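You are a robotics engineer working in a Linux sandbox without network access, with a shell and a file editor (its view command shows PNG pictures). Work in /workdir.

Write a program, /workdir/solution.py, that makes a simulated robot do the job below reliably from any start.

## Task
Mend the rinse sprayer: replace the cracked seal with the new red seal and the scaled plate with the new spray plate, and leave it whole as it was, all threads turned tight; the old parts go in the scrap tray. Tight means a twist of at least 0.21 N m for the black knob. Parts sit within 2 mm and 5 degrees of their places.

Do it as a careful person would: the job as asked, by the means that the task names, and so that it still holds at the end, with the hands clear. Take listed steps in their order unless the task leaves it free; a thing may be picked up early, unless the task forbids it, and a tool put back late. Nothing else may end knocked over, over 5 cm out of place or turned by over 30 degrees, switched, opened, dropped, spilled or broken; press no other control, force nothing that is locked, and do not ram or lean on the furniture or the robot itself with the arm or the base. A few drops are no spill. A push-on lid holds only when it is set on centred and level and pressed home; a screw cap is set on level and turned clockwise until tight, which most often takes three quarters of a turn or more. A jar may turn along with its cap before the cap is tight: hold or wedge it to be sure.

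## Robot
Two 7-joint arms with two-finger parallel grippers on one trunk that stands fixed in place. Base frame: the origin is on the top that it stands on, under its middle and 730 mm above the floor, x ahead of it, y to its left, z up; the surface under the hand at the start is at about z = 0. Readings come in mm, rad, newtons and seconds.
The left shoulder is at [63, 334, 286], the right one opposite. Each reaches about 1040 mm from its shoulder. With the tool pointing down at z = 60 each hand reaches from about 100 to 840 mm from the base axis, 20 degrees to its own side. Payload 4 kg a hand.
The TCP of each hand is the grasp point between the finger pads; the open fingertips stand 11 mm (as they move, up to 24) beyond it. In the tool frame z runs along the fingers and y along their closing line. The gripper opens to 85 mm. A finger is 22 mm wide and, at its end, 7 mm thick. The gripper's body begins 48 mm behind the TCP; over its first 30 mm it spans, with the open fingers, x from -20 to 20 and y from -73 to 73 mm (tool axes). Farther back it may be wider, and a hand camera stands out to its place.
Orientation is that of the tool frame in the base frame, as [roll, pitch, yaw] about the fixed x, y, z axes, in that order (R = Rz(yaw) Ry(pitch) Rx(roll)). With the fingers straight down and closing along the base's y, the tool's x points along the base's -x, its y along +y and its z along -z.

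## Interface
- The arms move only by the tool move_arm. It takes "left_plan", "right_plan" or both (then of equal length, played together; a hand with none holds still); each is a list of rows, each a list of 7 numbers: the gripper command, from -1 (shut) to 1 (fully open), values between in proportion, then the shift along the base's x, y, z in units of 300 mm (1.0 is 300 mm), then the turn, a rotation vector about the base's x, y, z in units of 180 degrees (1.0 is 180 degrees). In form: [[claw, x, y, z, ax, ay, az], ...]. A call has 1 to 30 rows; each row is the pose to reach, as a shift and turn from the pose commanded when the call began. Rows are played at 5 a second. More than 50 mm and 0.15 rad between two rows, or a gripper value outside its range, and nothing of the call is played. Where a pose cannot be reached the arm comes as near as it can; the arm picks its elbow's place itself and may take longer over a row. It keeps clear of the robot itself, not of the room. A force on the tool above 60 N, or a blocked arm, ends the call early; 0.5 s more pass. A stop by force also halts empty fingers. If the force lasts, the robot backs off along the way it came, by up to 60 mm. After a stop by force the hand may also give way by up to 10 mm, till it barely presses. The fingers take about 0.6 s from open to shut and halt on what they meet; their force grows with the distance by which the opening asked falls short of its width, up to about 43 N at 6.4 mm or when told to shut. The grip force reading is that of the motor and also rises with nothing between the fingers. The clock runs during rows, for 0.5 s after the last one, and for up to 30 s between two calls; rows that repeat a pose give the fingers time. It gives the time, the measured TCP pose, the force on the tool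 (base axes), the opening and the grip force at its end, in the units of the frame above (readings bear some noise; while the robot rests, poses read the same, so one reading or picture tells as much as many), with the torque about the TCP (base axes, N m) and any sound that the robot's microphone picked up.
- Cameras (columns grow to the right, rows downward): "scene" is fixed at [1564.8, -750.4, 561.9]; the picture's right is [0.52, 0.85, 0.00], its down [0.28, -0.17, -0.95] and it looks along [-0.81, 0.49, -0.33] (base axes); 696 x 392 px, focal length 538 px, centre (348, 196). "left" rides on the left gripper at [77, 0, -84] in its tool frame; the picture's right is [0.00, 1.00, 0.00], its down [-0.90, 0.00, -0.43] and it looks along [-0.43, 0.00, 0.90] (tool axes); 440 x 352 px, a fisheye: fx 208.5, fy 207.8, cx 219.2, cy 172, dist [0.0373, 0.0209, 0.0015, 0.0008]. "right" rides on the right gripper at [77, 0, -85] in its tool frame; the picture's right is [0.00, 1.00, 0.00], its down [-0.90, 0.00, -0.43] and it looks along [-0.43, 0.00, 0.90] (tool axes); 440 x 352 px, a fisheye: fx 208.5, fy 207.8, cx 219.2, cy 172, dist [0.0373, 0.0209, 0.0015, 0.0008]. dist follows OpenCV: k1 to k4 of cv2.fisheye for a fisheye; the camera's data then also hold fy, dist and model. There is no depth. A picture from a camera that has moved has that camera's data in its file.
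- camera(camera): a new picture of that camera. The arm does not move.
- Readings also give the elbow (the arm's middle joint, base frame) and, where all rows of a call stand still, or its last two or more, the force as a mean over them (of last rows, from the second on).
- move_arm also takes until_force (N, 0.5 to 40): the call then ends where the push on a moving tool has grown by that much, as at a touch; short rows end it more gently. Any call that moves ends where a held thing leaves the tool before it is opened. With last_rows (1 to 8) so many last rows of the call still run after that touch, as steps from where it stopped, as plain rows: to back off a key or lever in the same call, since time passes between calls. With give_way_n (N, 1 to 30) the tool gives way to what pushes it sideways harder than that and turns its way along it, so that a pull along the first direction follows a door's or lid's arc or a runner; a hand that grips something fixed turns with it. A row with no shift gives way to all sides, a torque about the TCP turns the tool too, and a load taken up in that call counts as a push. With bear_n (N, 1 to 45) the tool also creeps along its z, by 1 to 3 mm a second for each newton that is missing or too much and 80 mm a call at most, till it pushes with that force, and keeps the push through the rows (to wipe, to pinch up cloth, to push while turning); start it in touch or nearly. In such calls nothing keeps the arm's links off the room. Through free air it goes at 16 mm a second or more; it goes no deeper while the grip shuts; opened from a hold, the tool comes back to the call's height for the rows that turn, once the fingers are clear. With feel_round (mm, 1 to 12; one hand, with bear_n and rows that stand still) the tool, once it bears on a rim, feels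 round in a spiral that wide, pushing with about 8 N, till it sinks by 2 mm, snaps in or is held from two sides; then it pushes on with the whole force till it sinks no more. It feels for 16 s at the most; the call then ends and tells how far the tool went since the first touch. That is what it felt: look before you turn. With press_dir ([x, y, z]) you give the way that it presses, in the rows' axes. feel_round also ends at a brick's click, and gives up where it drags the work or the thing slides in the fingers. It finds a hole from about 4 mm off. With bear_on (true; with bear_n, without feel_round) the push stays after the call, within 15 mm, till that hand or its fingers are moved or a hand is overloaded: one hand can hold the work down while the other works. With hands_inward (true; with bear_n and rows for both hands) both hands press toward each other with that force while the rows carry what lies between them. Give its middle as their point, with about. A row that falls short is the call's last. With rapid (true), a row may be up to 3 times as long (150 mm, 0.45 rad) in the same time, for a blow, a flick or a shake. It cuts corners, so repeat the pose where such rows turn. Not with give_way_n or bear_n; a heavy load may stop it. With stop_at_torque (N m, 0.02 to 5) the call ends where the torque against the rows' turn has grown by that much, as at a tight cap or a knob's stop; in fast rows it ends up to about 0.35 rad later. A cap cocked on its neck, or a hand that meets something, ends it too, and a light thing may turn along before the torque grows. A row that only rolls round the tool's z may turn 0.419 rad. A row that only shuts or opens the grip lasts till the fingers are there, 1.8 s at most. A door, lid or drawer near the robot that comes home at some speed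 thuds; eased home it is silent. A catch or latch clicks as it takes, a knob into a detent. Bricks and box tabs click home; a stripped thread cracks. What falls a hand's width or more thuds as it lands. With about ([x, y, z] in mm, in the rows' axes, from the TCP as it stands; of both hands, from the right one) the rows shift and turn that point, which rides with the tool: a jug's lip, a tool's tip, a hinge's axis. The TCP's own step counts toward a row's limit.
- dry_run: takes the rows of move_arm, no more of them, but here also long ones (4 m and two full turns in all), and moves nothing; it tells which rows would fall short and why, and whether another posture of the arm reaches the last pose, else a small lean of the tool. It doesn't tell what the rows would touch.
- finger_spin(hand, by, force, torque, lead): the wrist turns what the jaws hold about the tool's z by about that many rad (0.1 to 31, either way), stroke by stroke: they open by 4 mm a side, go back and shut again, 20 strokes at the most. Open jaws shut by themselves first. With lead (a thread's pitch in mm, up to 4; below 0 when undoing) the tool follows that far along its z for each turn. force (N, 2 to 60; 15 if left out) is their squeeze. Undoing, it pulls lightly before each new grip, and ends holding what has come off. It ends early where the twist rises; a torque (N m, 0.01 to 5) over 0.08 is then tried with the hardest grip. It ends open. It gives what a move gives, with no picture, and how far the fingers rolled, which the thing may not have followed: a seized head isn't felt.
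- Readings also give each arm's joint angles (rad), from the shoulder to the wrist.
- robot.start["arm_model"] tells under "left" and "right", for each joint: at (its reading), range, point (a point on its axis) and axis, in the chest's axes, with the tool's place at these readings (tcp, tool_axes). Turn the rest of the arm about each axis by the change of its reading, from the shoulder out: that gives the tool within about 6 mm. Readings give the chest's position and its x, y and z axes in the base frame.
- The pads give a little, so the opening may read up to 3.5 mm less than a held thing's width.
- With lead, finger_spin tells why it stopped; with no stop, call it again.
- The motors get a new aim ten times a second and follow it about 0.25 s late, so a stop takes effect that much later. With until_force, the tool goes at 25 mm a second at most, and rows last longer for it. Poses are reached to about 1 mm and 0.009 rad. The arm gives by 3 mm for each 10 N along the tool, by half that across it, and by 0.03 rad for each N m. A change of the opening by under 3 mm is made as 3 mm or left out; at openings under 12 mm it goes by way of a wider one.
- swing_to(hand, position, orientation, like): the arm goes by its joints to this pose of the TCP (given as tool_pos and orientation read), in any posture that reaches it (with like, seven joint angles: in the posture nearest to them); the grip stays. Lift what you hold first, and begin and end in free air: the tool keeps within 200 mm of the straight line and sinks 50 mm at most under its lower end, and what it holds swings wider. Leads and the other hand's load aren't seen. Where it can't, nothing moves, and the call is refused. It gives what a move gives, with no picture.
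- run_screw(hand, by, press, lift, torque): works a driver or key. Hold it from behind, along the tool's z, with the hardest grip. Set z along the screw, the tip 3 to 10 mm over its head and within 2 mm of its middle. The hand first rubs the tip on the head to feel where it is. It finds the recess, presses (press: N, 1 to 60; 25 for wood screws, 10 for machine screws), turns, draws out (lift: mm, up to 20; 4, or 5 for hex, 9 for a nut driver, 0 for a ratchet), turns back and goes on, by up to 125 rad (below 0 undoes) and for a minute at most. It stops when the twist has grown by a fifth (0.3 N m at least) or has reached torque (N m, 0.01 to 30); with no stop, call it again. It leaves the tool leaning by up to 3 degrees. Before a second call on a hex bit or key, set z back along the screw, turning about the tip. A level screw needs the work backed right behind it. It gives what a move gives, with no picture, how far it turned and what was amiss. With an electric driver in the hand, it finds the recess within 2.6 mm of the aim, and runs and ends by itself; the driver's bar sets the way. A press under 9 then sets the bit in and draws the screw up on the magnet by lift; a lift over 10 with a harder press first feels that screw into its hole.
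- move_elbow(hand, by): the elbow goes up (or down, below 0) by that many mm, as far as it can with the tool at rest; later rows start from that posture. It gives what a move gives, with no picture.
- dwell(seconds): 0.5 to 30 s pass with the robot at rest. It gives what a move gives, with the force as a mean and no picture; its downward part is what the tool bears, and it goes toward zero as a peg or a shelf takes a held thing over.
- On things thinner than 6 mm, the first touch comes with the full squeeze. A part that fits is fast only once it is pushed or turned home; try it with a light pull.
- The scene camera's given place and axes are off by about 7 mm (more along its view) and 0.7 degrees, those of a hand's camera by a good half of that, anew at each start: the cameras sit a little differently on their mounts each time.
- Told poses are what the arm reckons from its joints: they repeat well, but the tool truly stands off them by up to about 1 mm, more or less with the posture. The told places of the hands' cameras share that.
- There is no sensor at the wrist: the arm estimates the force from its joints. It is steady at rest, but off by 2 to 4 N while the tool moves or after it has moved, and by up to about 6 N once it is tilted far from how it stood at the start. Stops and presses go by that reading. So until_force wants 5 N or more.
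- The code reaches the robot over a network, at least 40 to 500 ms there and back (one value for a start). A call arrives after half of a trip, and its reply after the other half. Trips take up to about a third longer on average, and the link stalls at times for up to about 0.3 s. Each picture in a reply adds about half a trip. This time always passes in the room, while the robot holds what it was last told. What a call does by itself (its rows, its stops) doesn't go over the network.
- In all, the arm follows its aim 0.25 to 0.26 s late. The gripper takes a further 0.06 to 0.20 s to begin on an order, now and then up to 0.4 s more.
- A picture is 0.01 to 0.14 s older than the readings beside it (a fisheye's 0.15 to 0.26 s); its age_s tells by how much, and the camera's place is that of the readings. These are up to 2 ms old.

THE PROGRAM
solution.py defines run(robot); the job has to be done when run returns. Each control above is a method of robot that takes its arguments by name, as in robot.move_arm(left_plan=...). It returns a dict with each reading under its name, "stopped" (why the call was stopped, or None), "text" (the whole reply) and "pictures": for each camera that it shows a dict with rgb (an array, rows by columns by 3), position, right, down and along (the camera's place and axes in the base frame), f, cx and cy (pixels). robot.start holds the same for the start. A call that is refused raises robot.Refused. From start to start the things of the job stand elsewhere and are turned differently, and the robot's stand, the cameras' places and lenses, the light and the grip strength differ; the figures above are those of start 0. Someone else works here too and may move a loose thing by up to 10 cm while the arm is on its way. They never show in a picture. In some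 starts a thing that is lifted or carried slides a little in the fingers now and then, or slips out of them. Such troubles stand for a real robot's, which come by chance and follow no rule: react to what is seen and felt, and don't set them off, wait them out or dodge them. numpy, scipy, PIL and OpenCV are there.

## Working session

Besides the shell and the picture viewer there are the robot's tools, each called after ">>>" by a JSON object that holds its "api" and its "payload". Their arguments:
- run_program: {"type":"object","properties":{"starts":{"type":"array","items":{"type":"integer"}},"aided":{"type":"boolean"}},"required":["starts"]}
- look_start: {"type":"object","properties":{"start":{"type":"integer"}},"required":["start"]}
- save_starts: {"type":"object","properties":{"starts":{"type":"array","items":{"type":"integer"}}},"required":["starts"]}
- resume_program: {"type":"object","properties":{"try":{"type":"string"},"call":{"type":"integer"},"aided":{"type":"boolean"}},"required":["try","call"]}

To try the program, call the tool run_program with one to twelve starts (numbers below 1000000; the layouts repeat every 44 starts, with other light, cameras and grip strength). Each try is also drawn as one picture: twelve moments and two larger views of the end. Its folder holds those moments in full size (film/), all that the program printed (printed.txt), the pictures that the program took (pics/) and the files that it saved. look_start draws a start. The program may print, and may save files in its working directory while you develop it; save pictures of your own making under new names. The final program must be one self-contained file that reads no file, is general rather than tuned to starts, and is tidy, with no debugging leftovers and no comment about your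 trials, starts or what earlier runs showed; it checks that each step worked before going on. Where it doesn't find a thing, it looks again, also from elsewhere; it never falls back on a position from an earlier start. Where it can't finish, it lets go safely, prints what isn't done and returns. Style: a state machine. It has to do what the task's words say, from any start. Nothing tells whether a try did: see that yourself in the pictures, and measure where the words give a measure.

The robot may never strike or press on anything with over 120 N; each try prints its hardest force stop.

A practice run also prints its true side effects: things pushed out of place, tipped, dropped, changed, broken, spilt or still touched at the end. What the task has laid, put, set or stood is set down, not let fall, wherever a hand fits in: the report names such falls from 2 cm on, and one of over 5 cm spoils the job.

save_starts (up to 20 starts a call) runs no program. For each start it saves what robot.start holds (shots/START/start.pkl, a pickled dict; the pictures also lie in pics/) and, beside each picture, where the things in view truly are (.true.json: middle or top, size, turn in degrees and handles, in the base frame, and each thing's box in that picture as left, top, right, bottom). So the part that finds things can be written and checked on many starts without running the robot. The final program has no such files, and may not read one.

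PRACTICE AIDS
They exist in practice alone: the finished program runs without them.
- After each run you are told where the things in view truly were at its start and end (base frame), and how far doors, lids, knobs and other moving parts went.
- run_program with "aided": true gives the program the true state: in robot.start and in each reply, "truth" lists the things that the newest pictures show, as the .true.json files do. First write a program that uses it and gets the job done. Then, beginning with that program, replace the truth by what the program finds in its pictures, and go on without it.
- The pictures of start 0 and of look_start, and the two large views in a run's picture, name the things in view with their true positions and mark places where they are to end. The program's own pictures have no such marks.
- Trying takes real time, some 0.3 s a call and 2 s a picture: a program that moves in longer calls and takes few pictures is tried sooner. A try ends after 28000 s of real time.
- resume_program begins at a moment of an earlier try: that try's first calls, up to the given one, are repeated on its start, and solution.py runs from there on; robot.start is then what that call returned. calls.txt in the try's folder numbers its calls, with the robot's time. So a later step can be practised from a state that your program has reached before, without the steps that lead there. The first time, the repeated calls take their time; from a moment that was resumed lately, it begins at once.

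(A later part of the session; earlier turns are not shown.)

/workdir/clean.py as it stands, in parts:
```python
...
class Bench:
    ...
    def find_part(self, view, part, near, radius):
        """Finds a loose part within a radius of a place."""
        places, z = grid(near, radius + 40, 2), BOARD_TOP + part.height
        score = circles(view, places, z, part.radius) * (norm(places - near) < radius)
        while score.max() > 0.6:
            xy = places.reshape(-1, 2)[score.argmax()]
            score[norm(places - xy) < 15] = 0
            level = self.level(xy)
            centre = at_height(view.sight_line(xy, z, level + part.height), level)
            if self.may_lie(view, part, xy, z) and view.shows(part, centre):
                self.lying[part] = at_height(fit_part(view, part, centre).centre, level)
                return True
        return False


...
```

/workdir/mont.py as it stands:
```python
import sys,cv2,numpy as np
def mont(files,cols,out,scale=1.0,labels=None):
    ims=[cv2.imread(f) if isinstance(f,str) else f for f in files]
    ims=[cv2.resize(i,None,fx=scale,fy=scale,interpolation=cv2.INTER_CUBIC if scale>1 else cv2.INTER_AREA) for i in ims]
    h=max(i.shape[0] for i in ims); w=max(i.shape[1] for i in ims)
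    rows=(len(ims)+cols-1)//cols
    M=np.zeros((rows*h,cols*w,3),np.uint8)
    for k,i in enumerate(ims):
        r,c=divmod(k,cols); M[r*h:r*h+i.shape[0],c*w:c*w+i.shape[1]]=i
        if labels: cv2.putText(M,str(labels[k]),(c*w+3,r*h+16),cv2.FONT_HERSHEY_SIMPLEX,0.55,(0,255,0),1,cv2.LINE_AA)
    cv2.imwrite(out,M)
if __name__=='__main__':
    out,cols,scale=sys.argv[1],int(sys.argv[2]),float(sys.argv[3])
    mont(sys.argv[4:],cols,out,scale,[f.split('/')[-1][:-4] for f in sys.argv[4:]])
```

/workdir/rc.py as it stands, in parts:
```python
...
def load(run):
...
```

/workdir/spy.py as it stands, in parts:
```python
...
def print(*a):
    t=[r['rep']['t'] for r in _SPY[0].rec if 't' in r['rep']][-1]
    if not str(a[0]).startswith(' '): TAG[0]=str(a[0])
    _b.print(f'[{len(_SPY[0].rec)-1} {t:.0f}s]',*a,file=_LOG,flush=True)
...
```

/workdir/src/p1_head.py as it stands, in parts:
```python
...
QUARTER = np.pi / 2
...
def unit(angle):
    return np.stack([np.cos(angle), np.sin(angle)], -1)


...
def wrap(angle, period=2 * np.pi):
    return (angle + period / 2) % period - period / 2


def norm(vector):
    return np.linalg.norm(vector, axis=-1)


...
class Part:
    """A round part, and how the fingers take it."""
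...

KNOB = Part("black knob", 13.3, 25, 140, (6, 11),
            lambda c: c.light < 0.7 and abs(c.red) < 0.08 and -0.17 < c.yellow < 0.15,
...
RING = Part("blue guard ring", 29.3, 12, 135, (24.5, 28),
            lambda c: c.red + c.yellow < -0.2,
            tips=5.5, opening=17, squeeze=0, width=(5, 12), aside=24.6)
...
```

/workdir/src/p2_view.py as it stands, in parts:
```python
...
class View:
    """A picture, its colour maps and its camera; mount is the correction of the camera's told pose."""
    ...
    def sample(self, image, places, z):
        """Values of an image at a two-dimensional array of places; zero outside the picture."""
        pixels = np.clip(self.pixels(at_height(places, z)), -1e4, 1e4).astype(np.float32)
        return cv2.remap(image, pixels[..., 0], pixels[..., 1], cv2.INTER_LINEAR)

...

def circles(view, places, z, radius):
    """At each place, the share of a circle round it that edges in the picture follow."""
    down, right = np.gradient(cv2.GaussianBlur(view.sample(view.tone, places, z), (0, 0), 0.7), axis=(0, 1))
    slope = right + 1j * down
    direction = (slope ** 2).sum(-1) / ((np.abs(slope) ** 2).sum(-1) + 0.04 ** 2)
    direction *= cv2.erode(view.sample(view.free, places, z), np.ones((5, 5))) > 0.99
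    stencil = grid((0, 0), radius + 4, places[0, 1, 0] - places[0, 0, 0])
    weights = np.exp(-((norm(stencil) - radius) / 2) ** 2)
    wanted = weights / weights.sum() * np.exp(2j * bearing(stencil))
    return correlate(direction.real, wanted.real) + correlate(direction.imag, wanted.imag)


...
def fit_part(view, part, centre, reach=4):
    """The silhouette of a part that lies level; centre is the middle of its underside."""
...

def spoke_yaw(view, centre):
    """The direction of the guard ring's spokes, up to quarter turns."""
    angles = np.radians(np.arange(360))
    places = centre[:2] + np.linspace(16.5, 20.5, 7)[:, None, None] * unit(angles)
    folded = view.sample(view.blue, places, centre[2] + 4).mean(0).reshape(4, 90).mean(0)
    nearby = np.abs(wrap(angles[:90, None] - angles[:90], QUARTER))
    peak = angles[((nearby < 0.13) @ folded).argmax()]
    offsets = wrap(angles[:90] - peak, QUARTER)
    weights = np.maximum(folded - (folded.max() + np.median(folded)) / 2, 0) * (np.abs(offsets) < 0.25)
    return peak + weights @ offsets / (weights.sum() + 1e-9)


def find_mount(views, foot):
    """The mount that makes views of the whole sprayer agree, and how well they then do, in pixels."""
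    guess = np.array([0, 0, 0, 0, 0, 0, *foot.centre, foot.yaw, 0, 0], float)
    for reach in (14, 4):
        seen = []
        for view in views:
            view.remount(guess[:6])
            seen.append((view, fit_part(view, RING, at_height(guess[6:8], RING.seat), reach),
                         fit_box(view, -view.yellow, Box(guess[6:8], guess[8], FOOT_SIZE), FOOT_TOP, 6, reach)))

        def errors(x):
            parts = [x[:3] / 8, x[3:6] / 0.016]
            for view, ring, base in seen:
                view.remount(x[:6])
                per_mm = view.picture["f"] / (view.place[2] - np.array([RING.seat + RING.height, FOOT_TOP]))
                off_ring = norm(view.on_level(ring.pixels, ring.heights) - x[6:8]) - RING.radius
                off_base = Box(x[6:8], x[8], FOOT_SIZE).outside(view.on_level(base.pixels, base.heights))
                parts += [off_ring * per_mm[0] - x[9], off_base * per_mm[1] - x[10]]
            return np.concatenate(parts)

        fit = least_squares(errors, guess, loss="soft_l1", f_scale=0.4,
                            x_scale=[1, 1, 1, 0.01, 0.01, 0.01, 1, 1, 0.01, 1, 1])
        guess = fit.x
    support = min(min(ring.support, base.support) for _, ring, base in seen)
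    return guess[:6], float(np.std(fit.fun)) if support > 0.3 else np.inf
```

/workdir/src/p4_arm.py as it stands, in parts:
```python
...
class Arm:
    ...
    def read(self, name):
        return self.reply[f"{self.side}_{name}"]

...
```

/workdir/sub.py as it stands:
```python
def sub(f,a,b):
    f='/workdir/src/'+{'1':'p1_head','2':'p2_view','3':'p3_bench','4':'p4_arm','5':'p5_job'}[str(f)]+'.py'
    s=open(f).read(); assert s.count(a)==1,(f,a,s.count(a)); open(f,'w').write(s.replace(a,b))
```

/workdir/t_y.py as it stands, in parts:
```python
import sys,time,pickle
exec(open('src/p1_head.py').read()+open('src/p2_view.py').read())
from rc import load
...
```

View /workdir/v/a.png

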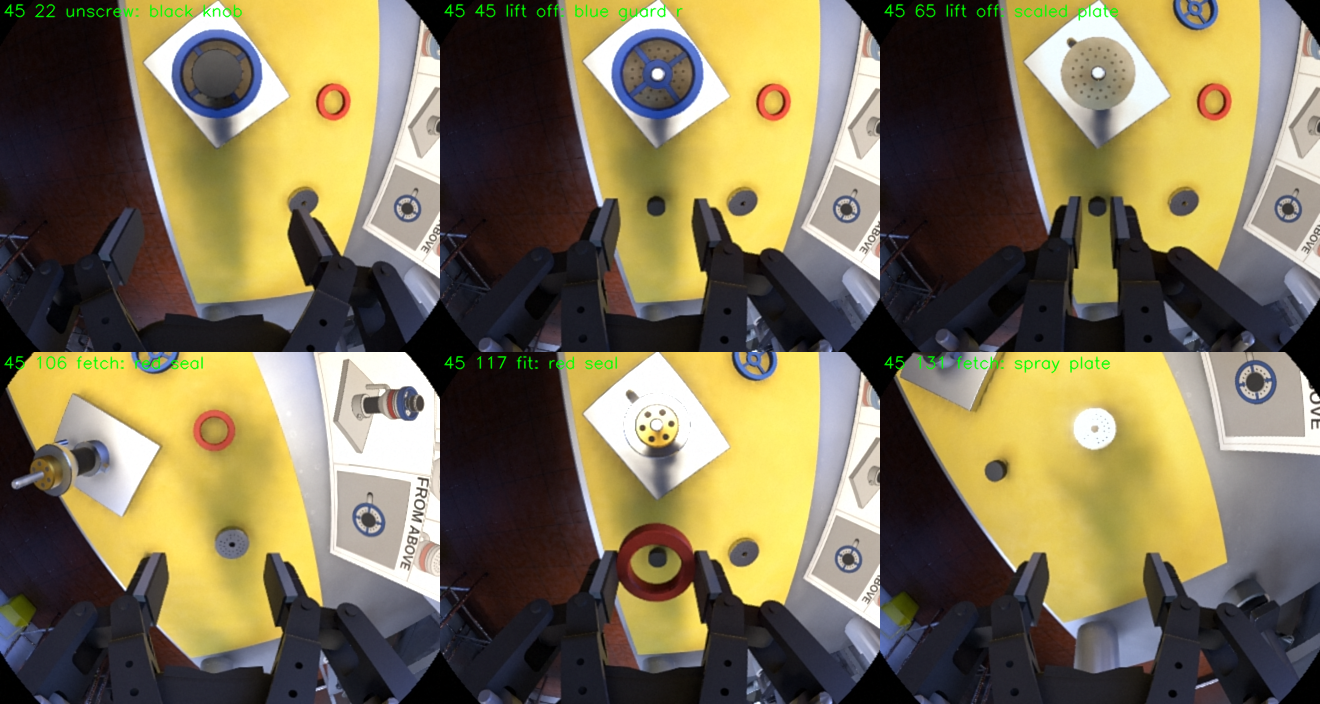

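```bash
cd /workdir && cat > /tmp/k.py <<'E'
import pickle,glob,collections,re
K=collections.Counter(); S=collections.Counter(); ex={}
for f in sorted(glob.glob('runs/01[0-3]*/rec.pkl')):
    rec=pickle.load(open(f,'rb'))
    for i,r in enumerate(rec):
        for k,v in r['rep'].items():
            if k.startswith(('left_','right_')) or k in('t','truth','pictures','text'): continue
            K[r['name'],k]+=1; ex[r['name'],k]=(f[5:16],i,str(v)[:150])
        s=r['rep'].get('stopped')
        if s: S[r['name'],re.sub(r'[\d.]+','#',s)[:170]]+=1
for k,n in K.items(): print(n,k,ex[k])
for k,n in S.items(): print(n,k)
E
python3 /tmp/k.py | cut -c1-260
```

```text
20 ('start', 'stopped') ('013_start77', 0, 'None')
20 ('start', 'chest position') ('013_start77', 0, '[-0.0, -0.4, 285.8]')
20 ('start', 'chest axes') ('013_start77', 0, '[[1.0, -0.0004, 0.0], [0.0004, 1.0, 0.0], [0.0, 0.0, 1.0]]')
20 ('start', 'arm_model') ('013_start77', 0, "{'left': {'at': [0.42115, 0.40527, -0.27, 1.16326, 0.10402, 1.58563, 2.474], 'range': [[-3.05433, 3.05433], [-2.19911, 2.19911], [-3.05433, 3.05433], ")
3869 ('move_arm', 'stopped') ('013_start77', 449, 'None')
991 ('move_arm', "right joints allow a turn about the tool's z of") ('013_start77', 449, '[2.967, -3.142]')
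3869 ('move_arm', 'chest position') ('013_start77', 449, '[-0.0, -0.4, 285.8]')
3869 ('move_arm', 'chest axes') ('013_start77', 449, '[[1.0, 0.0, 0.0], [0.0, 1.0, 0.0], [0.0, 0.0, 1.0]]')
2878 ('move_arm', "left joints allow a turn about the tool's z of") ('013_start77', 1, '[0.698, -5.934]')
1211 ('camera', 'stopped') ('013_start77', 444, 'None')
1211 ('camera', 'taken') ('013_start77', 444, '')
12 ('move_arm', 'stopped in row 9 (left hand)') ('012_start69', 118, "the force on the tool changed by as much as was asked; the commanded pose now lies on the row's line, as far along as the tool got")
12 ('move_arm', 'stopped in row 8 (left hand)') ('012_start69', 139, "the force on the tool changed by as much as was asked; the commanded pose now lies on the row's line, as far along as the tool got")
11 ('move_arm', 'stopped in row 3 (left hand)') ('012_start69', 198, "the force on the tool changed by as much as was asked; the commanded pose now lies on the row's line, as far along as the tool got")
10 ('move_arm', 'stopped in row 14 (left hand)') ('012_start45', 121, "the force on the tool changed by as much as was asked; the commanded pose now lies on the row's line, as far along as the tool got")
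17 ('move_arm', 'stopped in row 11 (left hand)') ('013_start48', 214, "the force on the tool changed by as much as was asked; the commanded pose now lies on the row's line, as far along as the tool got")
23 ('move_arm', 'stopped in row 4 (left hand)') ('012_start69', 196, 'it sank and bears again, or is held from two sides; the commanded pose is now the measured one')
23 ('move_arm', 'stopped in row 12 (left hand)') ('013_start48', 189, "the force on the tool changed by as much as was asked; the commanded pose now lies on the row's line, as far along as the tool got")
4 ('move_arm', 'stopped in row 15 (left hand)') ('012_start49', 84, "the force on the tool changed by as much as was asked; the commanded pose now lies on the row's line, as far along as the tool got")
3 ('move_arm', 'left hand out of reach, approached as far as the arm can') ('011_start58', 204, 'row 1 (row 1: joint 1 at its end (1 is at the shoulder); short by 3.0 mm and 0.07 rad)')
2 ('move_arm', 'stopped in row 18 (left hand)') ('011_start69', 135, "the force on the tool changed by as much as was asked; the commanded pose now lies on the row's line, as far along as the tool got")
24 ('move_arm', 'stopped in row 10 (left hand)') ('013_start45', 38, "the force on the tool changed by as much as was asked; the commanded pose now lies on the row's line, as far along as the tool got")
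5 ('move_arm', 'stopped in row 19 (left hand)') ('011_start64', 135, "the force on the tool changed by as much as was asked; the commanded pose now lies on the row's line, as far along as the tool got")
7 ('move_arm', 'stopped in row 13 (left hand)') ('013_start45', 58, "the force on the tool changed by as much as was asked; the commanded pose now lies on the row's line, as far along as the tool got")
4 ('move_arm', 'stopped in row 7 (left hand)') ('011_start73', 208, "the force on the tool changed by as much as was asked; the commanded pose now lies on the row's line, as far along as the tool got")
14 ('move_arm', 'the left tool went since the first touch') ('012_start69', 196, '[0.9, 0.0, -24.4]')
2 ('move_arm', 'stopped in row 6 (left hand)') ('011_start56', 158, "the force on the tool changed by as much as was asked; the commanded pose now lies on the row's line, as far along as the tool got")
3 ('move_arm', 'stopped in row 16 (left hand)') ('012_start49', 158, "the force on the tool changed by as much as was asked; the commanded pose now lies on the row's line, as far along as the tool got")
3 ('move_arm', 'stopped in row 1 (left hand)') ('011_start56', 176, 'the held thing left the tool; the commanded pose is now the measured one')
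1 ('move_arm', 'stopped in row 17 (left hand)') ('011_start56', 135, "the force on the tool changed by as much as was asked; the commanded pose now lies on the row's line, as far along as the tool got")
4 ('move_arm', 'heard') ('013_start47', 85, 'thud')
5 ('move_arm', 'stopped in row 9 (right hand)') ('013_start77', 118, "the force on the tool changed by as much as was asked; the commanded pose now lies on the row's line, as far along as the tool got")
1 ('move_arm', 'stopped in row 8 (right hand)') ('011_start77', 75, "the force on the tool changed by as much as was asked; the commanded pose now lies on the row's line, as far along as the tool got")
1 ('move_arm', 'stopped in row 5 (right hand)') ('011_start77', 113, "the force on the tool changed by as much as was asked; the commanded pose now lies on the row's line, as far along as the tool got")
1 ('move_arm', 'right hand out of reach, approached as far as the arm can') ('011_start77', 130, 'row 4 (row 4: joint 4 at its end (1 is at the shoulder); short by 31.0 mm and 0.0 rad)')
1 ('move_arm', 'stopped in row 19 (right hand)') ('011_start77', 136, "the force on the tool changed by as much as was asked; the commanded pose now lies on the row's line, as far along as the tool got")
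1 ('move_arm', 'stopped in row 13 (right hand)') ('011_start77', 138, "the force on the tool changed by as much as was asked; the commanded pose now lies on the row's line, as far along as the tool got")
4 ('move_arm', 'stopped in row 12 (right hand)') ('013_start48', 111, "the force on the tool changed by as much as was asked; the commanded pose now lies on the row's line, as far along as the tool got")
1 ('move_arm', 'stopped in row 14 (right hand)') ('011_start77', 162, "the force on the tool changed by as much as was asked; the commanded pose now lies on the row's line, as far along as the tool got")
3 ('move_arm', 'stopped in row 4 (right hand)') ('012_start77', 159, 'it sank and bears again, or is held from two sides; the commanded pose is now the measured one')
8 ('move_arm', 'stopped in row 11 (right hand)') ('013_start77', 189, "the force on the tool changed by as much as was asked; the commanded pose now lies on the row's line, as far along as the tool got")
1 ('move_arm', 'stopped in row 17 (right hand)') ('011_start77', 208, "the force on the tool changed by as much as was asked; the commanded pose now lies on the row's line, as far along as the tool got")
1 ('move_arm', 'stopped in row 5 (left hand)') ('012_start45', 62, 'the held thing left the tool; the commanded pose is now the measured one')
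3 ('move_arm', 'stopped in row 3 (right hand)') ('012_start77', 161, "the force on the tool changed by as much as was asked; the commanded pose now lies on the row's line, as far along as the tool got")
6 ('move_arm', 'stopped in row 10 (right hand)') ('013_start77', 165, "the force on the tool changed by as much as was asked; the commanded pose now lies on the row's line, as far along as the tool got")
2 ('move_arm', 'stopped in row 15 (right hand)') ('012_start77', 197, "the force on the tool changed by as much as was asked; the commanded pose now lies on the row's line, as far along as the tool got")
2 ('move_arm', 'the right tool went since the first touch') ('012_start77', 159, '[-1.3, -0.5, -24.3]')
8 ('swing_to', 'stopped') ('013_start77', 4, 'None')
8 ('swing_to', 'chest position') ('013_start77', 4, '[-0.0, -0.4, 285.8]')
8 ('swing_to', 'chest axes') ('013_start77', 4, '[[1.0, 0.0, 0.0], [0.0, 1.0, 0.0], [0.0, 0.0, 1.0]]')
14 ('finger_spin', 'stopped') ('013_start77', 30, 'it has come off its thread and is still held')
14 ('finger_spin', 'chest position') ('013_start77', 30, '[-0.0, -0.4, 285.8]')
14 ('finger_spin', 'chest axes') ('013_start77', 30, '[[1.0, 0.0, 0.0], [0.0, 1.0, 0.0], [0.0, 0.0, 1.0]]')
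14 ('finger_spin', 'fingers rolled') ('013_start77', 30, '-3.142')
14 ('finger_spin', 'strokes') ('013_start77', 30, '2')
147 ('move_arm', "stopped in row # (left hand): the force on the tool changed by as much as was asked; the commanded pose now lies on the row's line, as far along as the tool got")
6 ('move_arm', 'stopped in row # (left hand): the held thing left the tool; the commanded pose is now the measured one')
11 ('move_arm', 'stopped in row # (left hand): it sank and bears again, or is held from two sides; the commanded pose is now the measured one')
33 ('move_arm', "stopped in row # (right hand): the force on the tool changed by as much as was asked; the commanded pose now lies on the row's line, as far along as the tool got")
2 ('move_arm', 'stopped in row # (right hand): the held thing left the tool; the commanded pose is now the measured one')
2 ('move_arm', 'stopped in row # (right hand): it sank and bears again, or is held from two sides; the commanded pose is now the measured one')
4 ('finger_spin', 'it has come off its thread and is still held')
```

```bash
cd /workdir && mkdir -p old/v13 && cp src/*.py old/v13/ && cat > /tmp/e1.py <<'E'
from sub import sub
sub(1,'KNOB = Part("black knob", 13.3, 25, 140, (6, 11),','KNOB = Part("black knob", 13.3, 25, 140, (4.5, 7.5),')
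sub(2,'''    direction *= cv2.erode(view.sample(view.free, places, z), np.ones((5, 5))) > 0.99
''','''    direction *= seen
''')
sub(2,'''def circles(view, places, z, radius):
    """At each place, the share of a circle round it that edges in the picture follow."""''','''def circles(view, places, z, radius, seen=True):
    """At each place, the share of a circle round it that edges in the picture follow, at the places seen."""''')
s=open('src/p2_view.py').read()
a=s.index('def spoke_yaw'); b=s.index('def find_mount')
s=s[:a]+'''def spoke_yaw(view, centre, inner=13):
    """The direction of the guard ring's spokes, up to quarter turns, as they show outside the radius inner."""
    angles = np.radians(np.arange(360))
    places = centre[:2] + np.linspace(inner, 20, 8)[:, None, None] * unit(angles)
    folded = np.clip(view.sample(view.blue, places, centre[2] + 3.2), -0.5, 0.4).mean(0).reshape(4, 90).mean(0)
    nearby = np.abs(wrap(angles[:90, None] - angles[:90], QUARTER))
    peak = angles[((nearby < 0.2) @ folded).argmax()]
    offsets = wrap(angles[:90] - peak, QUARTER)
    weights = np.maximum(folded - (folded.max() + folded.min()) / 2, 0) * (np.abs(offsets) < 0.45)
    return peak + weights @ offsets / (weights.sum() + 1e-9)


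'''+s[b:]
open('src/p2_view.py','w').write(s)
sub(3,'''        score = circles(view, places, z, part.radius) * (norm(places - near) < radius)
''','''        seen = cv2.erode(view.sample(view.free, places, z), np.ones((5, 5))) > 0.99
        score = circles(view, places, z, part.radius, seen) * (norm(places - near) < radius)
''')
E
python3 /tmp/e1.py && cat > t_sp.py <<'E'
exec(''.join(open(f'src/{f}.py').read() for f in('p1_head','p2_view','p3_bench','p4_arm')))
import pickle,glob,collections,sys
M=pickle.load(open('mounts.pkl','rb'))
def fresh(run):
    rec=pickle.load(open(f'runs/{run}/rec.pkl','rb')); st=int(run.split('start')[1])
    for i,r in enumerate(rec):
        if r['name']=='camera' and r['kw']['camera']!='scene':
            c=r['kw']['camera']; s=[q['rep'] for q in rec[:i] if 'left_tool_pos' in q['rep']][-1]
            m=rec[0]['mounts'][c] if 'mounts' in rec[0] else M[st]
            yield i,r['tag'],View(r['rep']['pictures'][c],m),{t['name']:t for t in r['rep'].get('truth') or [] if 'centre' in t},s,c
if __name__=='__main__':
  E=collections.defaultdict(list)
  for f in sorted(glob.glob('runs/01[1-9]*/rec.pkl')):
    run=f.split('/')[1]; n=collections.Counter()
    for i,tag,v,T,s,h in fresh(run):
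        t=T.get('blue guard ring')
        if not t or t['tilt']>8: continue
        c=np.array(t['centre'],float)-[0,0,6]; tcp=np.array(s[h+'_tool_pos']); held=s[h+'_gripper_force']>5 and s[h+'_grip_width']<12
        if held:
            ax=Rotation.from_euler('xyz',s[h+'_orientation']).as_matrix().T
            c=tcp+np.array([0,24.6,29.4])@ax; k='held'
            if c[2]<150: continue
        elif norm(v.place[:2]-c[:2])>12 or v.place[2]>300: continue
        elif c[2]>100:
            kn=T.get('black knob'); k='knob' if kn and kn['centre'][2]>100 and norm(np.array(kn['centre'][:2])-c[:2])<5 else 'seat'
            if c[2]>137: continue
        else: k='lying'
        n[k]+=1
        if n[k]>3: continue
        c[:2]=fit_part(v,RING,c).centre
        for inner in (13,16.5): E[k,inner].append(np.degrees(wrap(spoke_yaw(v,c,inner)-np.radians(t['yaw']),QUARTER)))
  for k,a in sorted(E.items()): print(k,len(a),np.round([np.mean(a),np.std(a),min(a),max(a)],1))
E
python3 t_sp.py
```

```text
('held', 13) 18 [ -1.1   3.8 -16.1   1.9]
('held', 16.5) 18 [ -1.4   4.5 -19.1   2. ]
('knob', 13) 36 [ 0.   0.4 -0.9  0.8]
('knob', 16.5) 36 [ 0.   0.4 -0.9  0.8]
('lying', 13) 16 [ 0.   0.4 -0.6  0.7]
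('lying', 16.5) 16 [ 0.1  0.4 -0.6  0.7]
('seat', 13) 53 [-0.1  0.4 -0.8  0.8]
('seat', 16.5) 53 [-0.   0.4 -0.9  0.8]
```

```bash
cd /workdir && python3 - <<'E'
from sub import sub
sub(2,'def spoke_yaw(view, centre, inner=13):','def spoke_yaw(view, centre):')
sub(2,", as they show outside the radius inner.",".")
sub(2,"np.linspace(inner, 20, 8)","np.linspace(13, 20, 8)")
E
cat > /tmp/t2.py <<'E'
from t_sp import *
from mont import mont
ims=[];lab=[]
for f in sorted(glob.glob('runs/01[1-9]*/rec.pkl')):
    run=f.split('/')[1]
    for i,tag,v,T,s,h in fresh(run):
        t=T.get('blue guard ring')
        if not t or not(s[h+'_gripper_force']>5 and s[h+'_grip_width']<12): continue
        ax=Rotation.from_euler('xyz',s[h+'_orientation']).as_matrix().T
        c=np.array(s[h+'_tool_pos'])+np.array([0,24.6,29.4])@ax
        if c[2]<150: continue
        f=fit_part(v,RING,c); c0=c.copy(); c[:2]=f.centre
        e=np.degrees(wrap(spoke_yaw(v,c)-np.radians(t['yaw']),QUARTER))
        print(run,i,tag[:12],'%.1f'%e,t['tilt'],np.round(c-c0,1)[:2],np.round(np.array(t['centre'])-c-[0,0,6],1),'%.2f %.1f'%(f.support,f.growth))
        if abs(e)>2.5 or len(ims)<2: ims.append(np.ascontiguousarray(v.picture['rgb'][120:300,150:370,::-1])); lab.append('%s %.0f'%(run[-2:],e))
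mont(ims,4,'v/a.png',1.5,lab)
E
PYTHONPATH=. python3 /tmp/t2.py
```

```text
Traceback (most recent call last):
  File "/tmp/t2.py", line 1, in <module>
    from t_sp import *
  File "/workdir/t_sp.py", line 1, in <module>
    exec(''.join(open(f'src/{f}.py').read() for f in('p1_head','p2_view','p3_bench','p4_arm')))
    ~~~~^^^^^^^^^^^^^^^^^^^^^^^^^^^^^^^^^^^^^^^^^^^^^^^^^^^^^^^^^^^^^^^^^^^^^^^^^^^^^^^^^^^^^^^
  File "<string>", line 13, in <module>
ModuleNotFoundError: No module named 'cv2'
```

View /workdir/v/a.png

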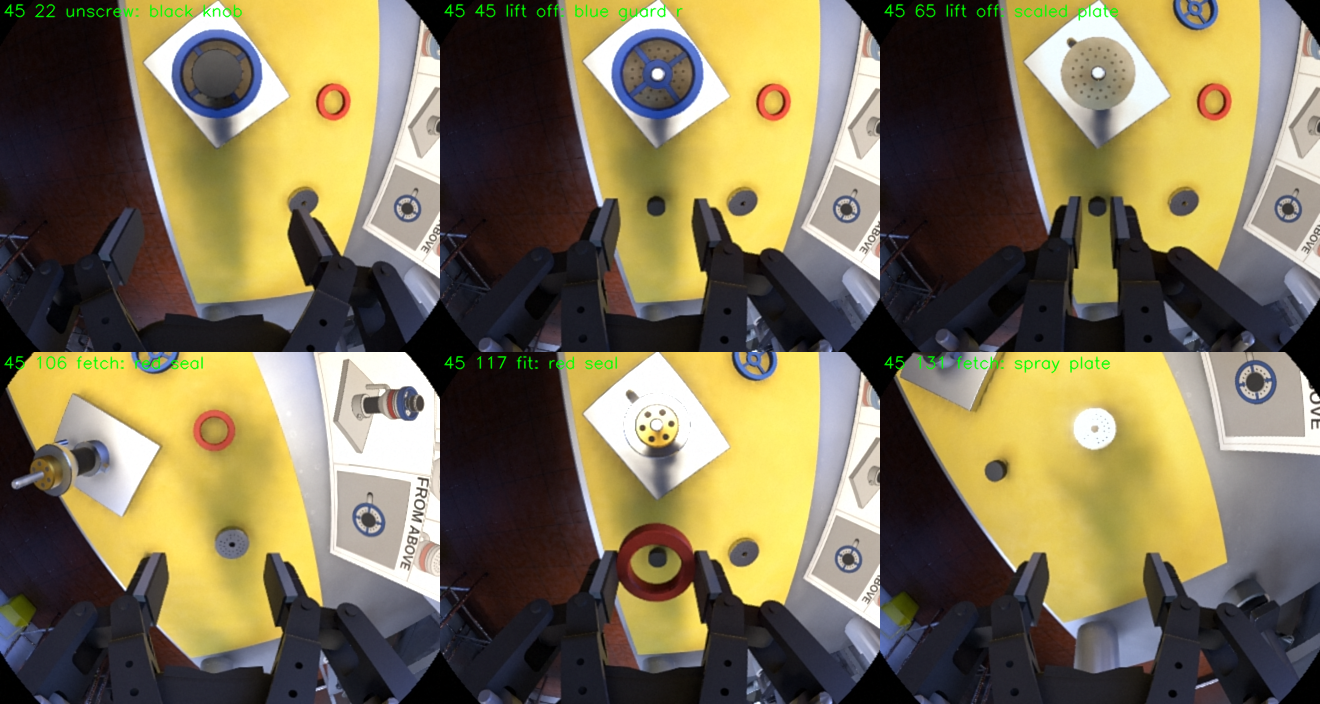

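```bash
cd /workdir && python3 - < /tmp/t2.py
```

```text
011_start56 157 over spray p -16.1 0 [ 2.7 -1.3] [  54.7 -261.6 -135.2] 0.14 0.3
011_start56 161 touch spray  -3.1 0 [-3.2 -4.8] [  65.2 -255.2 -131.4] 0.11 0.7
012_start45 61 lifted -0.5 0 [ 1.1 -0.6] [-0.2  0.  -1.1] 0.80 -0.9
012_start45 82 over -0.6 1 [-0.5 -0.9] [ 0.  -0.   0.1] 0.79 -0.5
012_start45 84 down -0.5 1 [-0.1 -1. ] [ 0.7 -0.2  0.2] 0.80 -0.3
012_start45 97 lifted 0.9 0 [ 0.8 -0.7] [-0.6  0.4 -1.7] 0.82 -0.8
012_start45 118 over 0.9 5 [-0.  -0.2] [-0.8 -0.5 -2.4] 0.59 -0.8
012_start45 120 down 0.8 5 [ 0.4 -0. ] [-0.7 -0.1 -2.3] 0.51 -0.7
012_start45 133 lifted 0.4 0 [ 1.2 -0.4] [-0.9 -0.4 -1.2] 0.81 -0.9
012_start45 154 over 0.7 3 [ 1.  -0.1] [-0.8 -0.7 -3.5] 0.68 -0.9
012_start45 156 down 0.7 3 [0.8 0.1] [-1.  -0.7 -2.8] 0.61 -0.9
012_start45 169 lifted 0.1 0 [-0.5 -0.6] [ 0.3 -0.3 -0.8] 0.82 -0.6
012_start45 190 over -0.9 1 [-0.3 -0.5] [-0.2 -0.3 -0.9] 0.74 -0.4
012_start45 192 down -0.9 2 [-0.6 -0.6] [ 0.3 -0.3 -0.9] 0.77 -0.3
012_start49 60 lifted -0.9 0 [-1.2  0.1] [ 1.4 -0.8 -0.1] 0.63 -0.6
012_start49 81 over 0.8 0 [-0.4 -0.2] [ 1.2  0.3 -1.4] 0.66 -0.8
012_start49 83 down -1.5 0 [-0.5 -0.3] [ 1.4 -0.5 -1.2] 0.61 -0.5
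012_start49 96 lifted -2.2 1 [-0.9 -0.1] [ 1.3  0.2 -0. ] 0.66 -0.5
012_start49 117 over 0.4 1 [-0.1 -0.9] [ 0.2  0.  -1.7] 0.64 -0.8
012_start49 119 down -0.0 1 [-0.2 -0.6] [ 0.3  0.  -1.8] 0.64 -0.8
012_start49 134 lifted 1.5 1 [-0.1 -0.4] [ 0.6  0.4 -1.9] 0.62 -0.8
012_start49 155 over 0.1 0 [ 0.6 -1.2] [-0.1  0.6 -1.8] 0.64 -1.0
012_start49 157 down -1.0 0 [ 0.9 -1. ] [ 0.2  0.8 -1.6] 0.64 -0.8
012_start49 170 lifted 1.4 0 [-0.1 -0.6] [ 1.4 -0.  -0.9] 0.69 -0.7
012_start49 191 over 0.2 1 [-0.9  0.1] [ 1.6 -0.1 -0.5] 0.64 -0.5
012_start49 193 down 0.3 1 [-0.9  0.1] [ 1.5 -0.2 -1. ] 0.59 -0.5
012_start69 60 lifted -0.7 0 [-0.1 -1.2] [ 0.2  1.1 -1.1] 0.71 -0.5
012_start69 81 over 0.9 1 [-0.1 -1.5] [ 0.6  0.5 -0.7] 0.66 -0.2
012_start69 83 down 1.5 1 [-0.5 -0.7] [-0.   0.2 -0.3] 0.58 0.3
012_start69 96 lifted 0.7 0 [ 0.4 -1.4] [-0.4  0.9 -0.3] 0.73 -0.5
012_start69 117 over 0.7 1 [-0.3 -1. ] [0.6 0.8 0.1] 0.69 -0.2
012_start69 119 down 0.7 1 [-0.3 -0.9] [ 0.3  0.7 -0.7] 0.67 -0.0
012_start69 134 lifted 0.3 1 [ 0.3 -1.5] [-0.2  0.4 -0.7] 0.71 -0.5
012_start69 155 over 0.9 1 [ 0.  -1.1] [ 0.3  0.7 -0.8] 0.71 -0.4
012_start69 157 down 0.9 1 [-0.4 -0.6] [ 0.6  0.7 -0.9] 0.69 -0.1
012_start69 172 lifted 0.4 0 [ 0.1 -1. ] [-0.   0.5 -1.1] 0.71 -0.5
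012_start69 193 over 1.2 2 [-0.8 -0.6] [ 0.2  0.5 -0.2] 0.69 0.0
012_start69 195 down 1.0 1 [-0.7 -0.2] [0.8 0.2 0.3] 0.69 -0.1
012_start77 61 lifted -0.9 0 [0.6 0.2] [-0.2 -0.4 -0.8] 0.69 -0.4
012_start77 82 over -1.1 0 [0.7 0.2] [-0.  -0.1 -1.4] 0.67 -0.5
012_start77 84 down -1.6 0 [ 0.8 -0. ] [-0.4 -0.2 -1.7] 0.63 -0.5
012_start77 97 lifted -1.6 0 [0.9 0. ] [-0.4 -0.2 -1.8] 0.69 -0.6
012_start77 118 over -1.0 1 [ 0.1 -0.2] [ 0.6  0.3 -0.5] 0.66 -0.1
012_start77 120 down -0.7 1 [ 0.2 -0.4] [ 0.5 -0.3  0.1] 0.63 -0.1
012_start77 135 lifted -1.4 0 [1.  0.1] [ 0.2 -0.2 -0.2] 0.70 -0.4
012_start77 156 over -1.5 1 [ 0.7 -0. ] [ 0.3 -0.1 -0.4] 0.66 -0.3
012_start77 158 down -1.4 1 [ 0.6 -0.1] [-0.  -0.5 -0.4] 0.66 -0.4
012_start77 173 lifted -0.8 0 [ 1.  -0.1] [ 0.2 -0.4 -1.1] 0.68 -0.3
012_start77 194 over -1.4 0 [3.  1.6] [-1.7 -1.8 -3.6] 0.70 -1.3
012_start77 196 down -1.8 0 [3.2 1.5] [-2.1 -1.2 -3. ] 0.70 -1.2
013_start45 54 set aside: b 1.0 0 [-0.8 -0.8] [1.  0.5 0.2] 0.70 -0.2
013_start47 68 set aside: b 0.2 0 [ 0.4 -0.5] [0.3 0.1 0.2] 0.69 -0.2
013_start48 88 set aside: b 0.7 0 [ 0.9 -0.2] [-0.5 -0.3  0.6] 0.66 -0.5
013_start77 75 set aside: b 1.9 8 [2.3 2.6] [-2.2 -2.3 -3.8] 0.57 -2.1
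```

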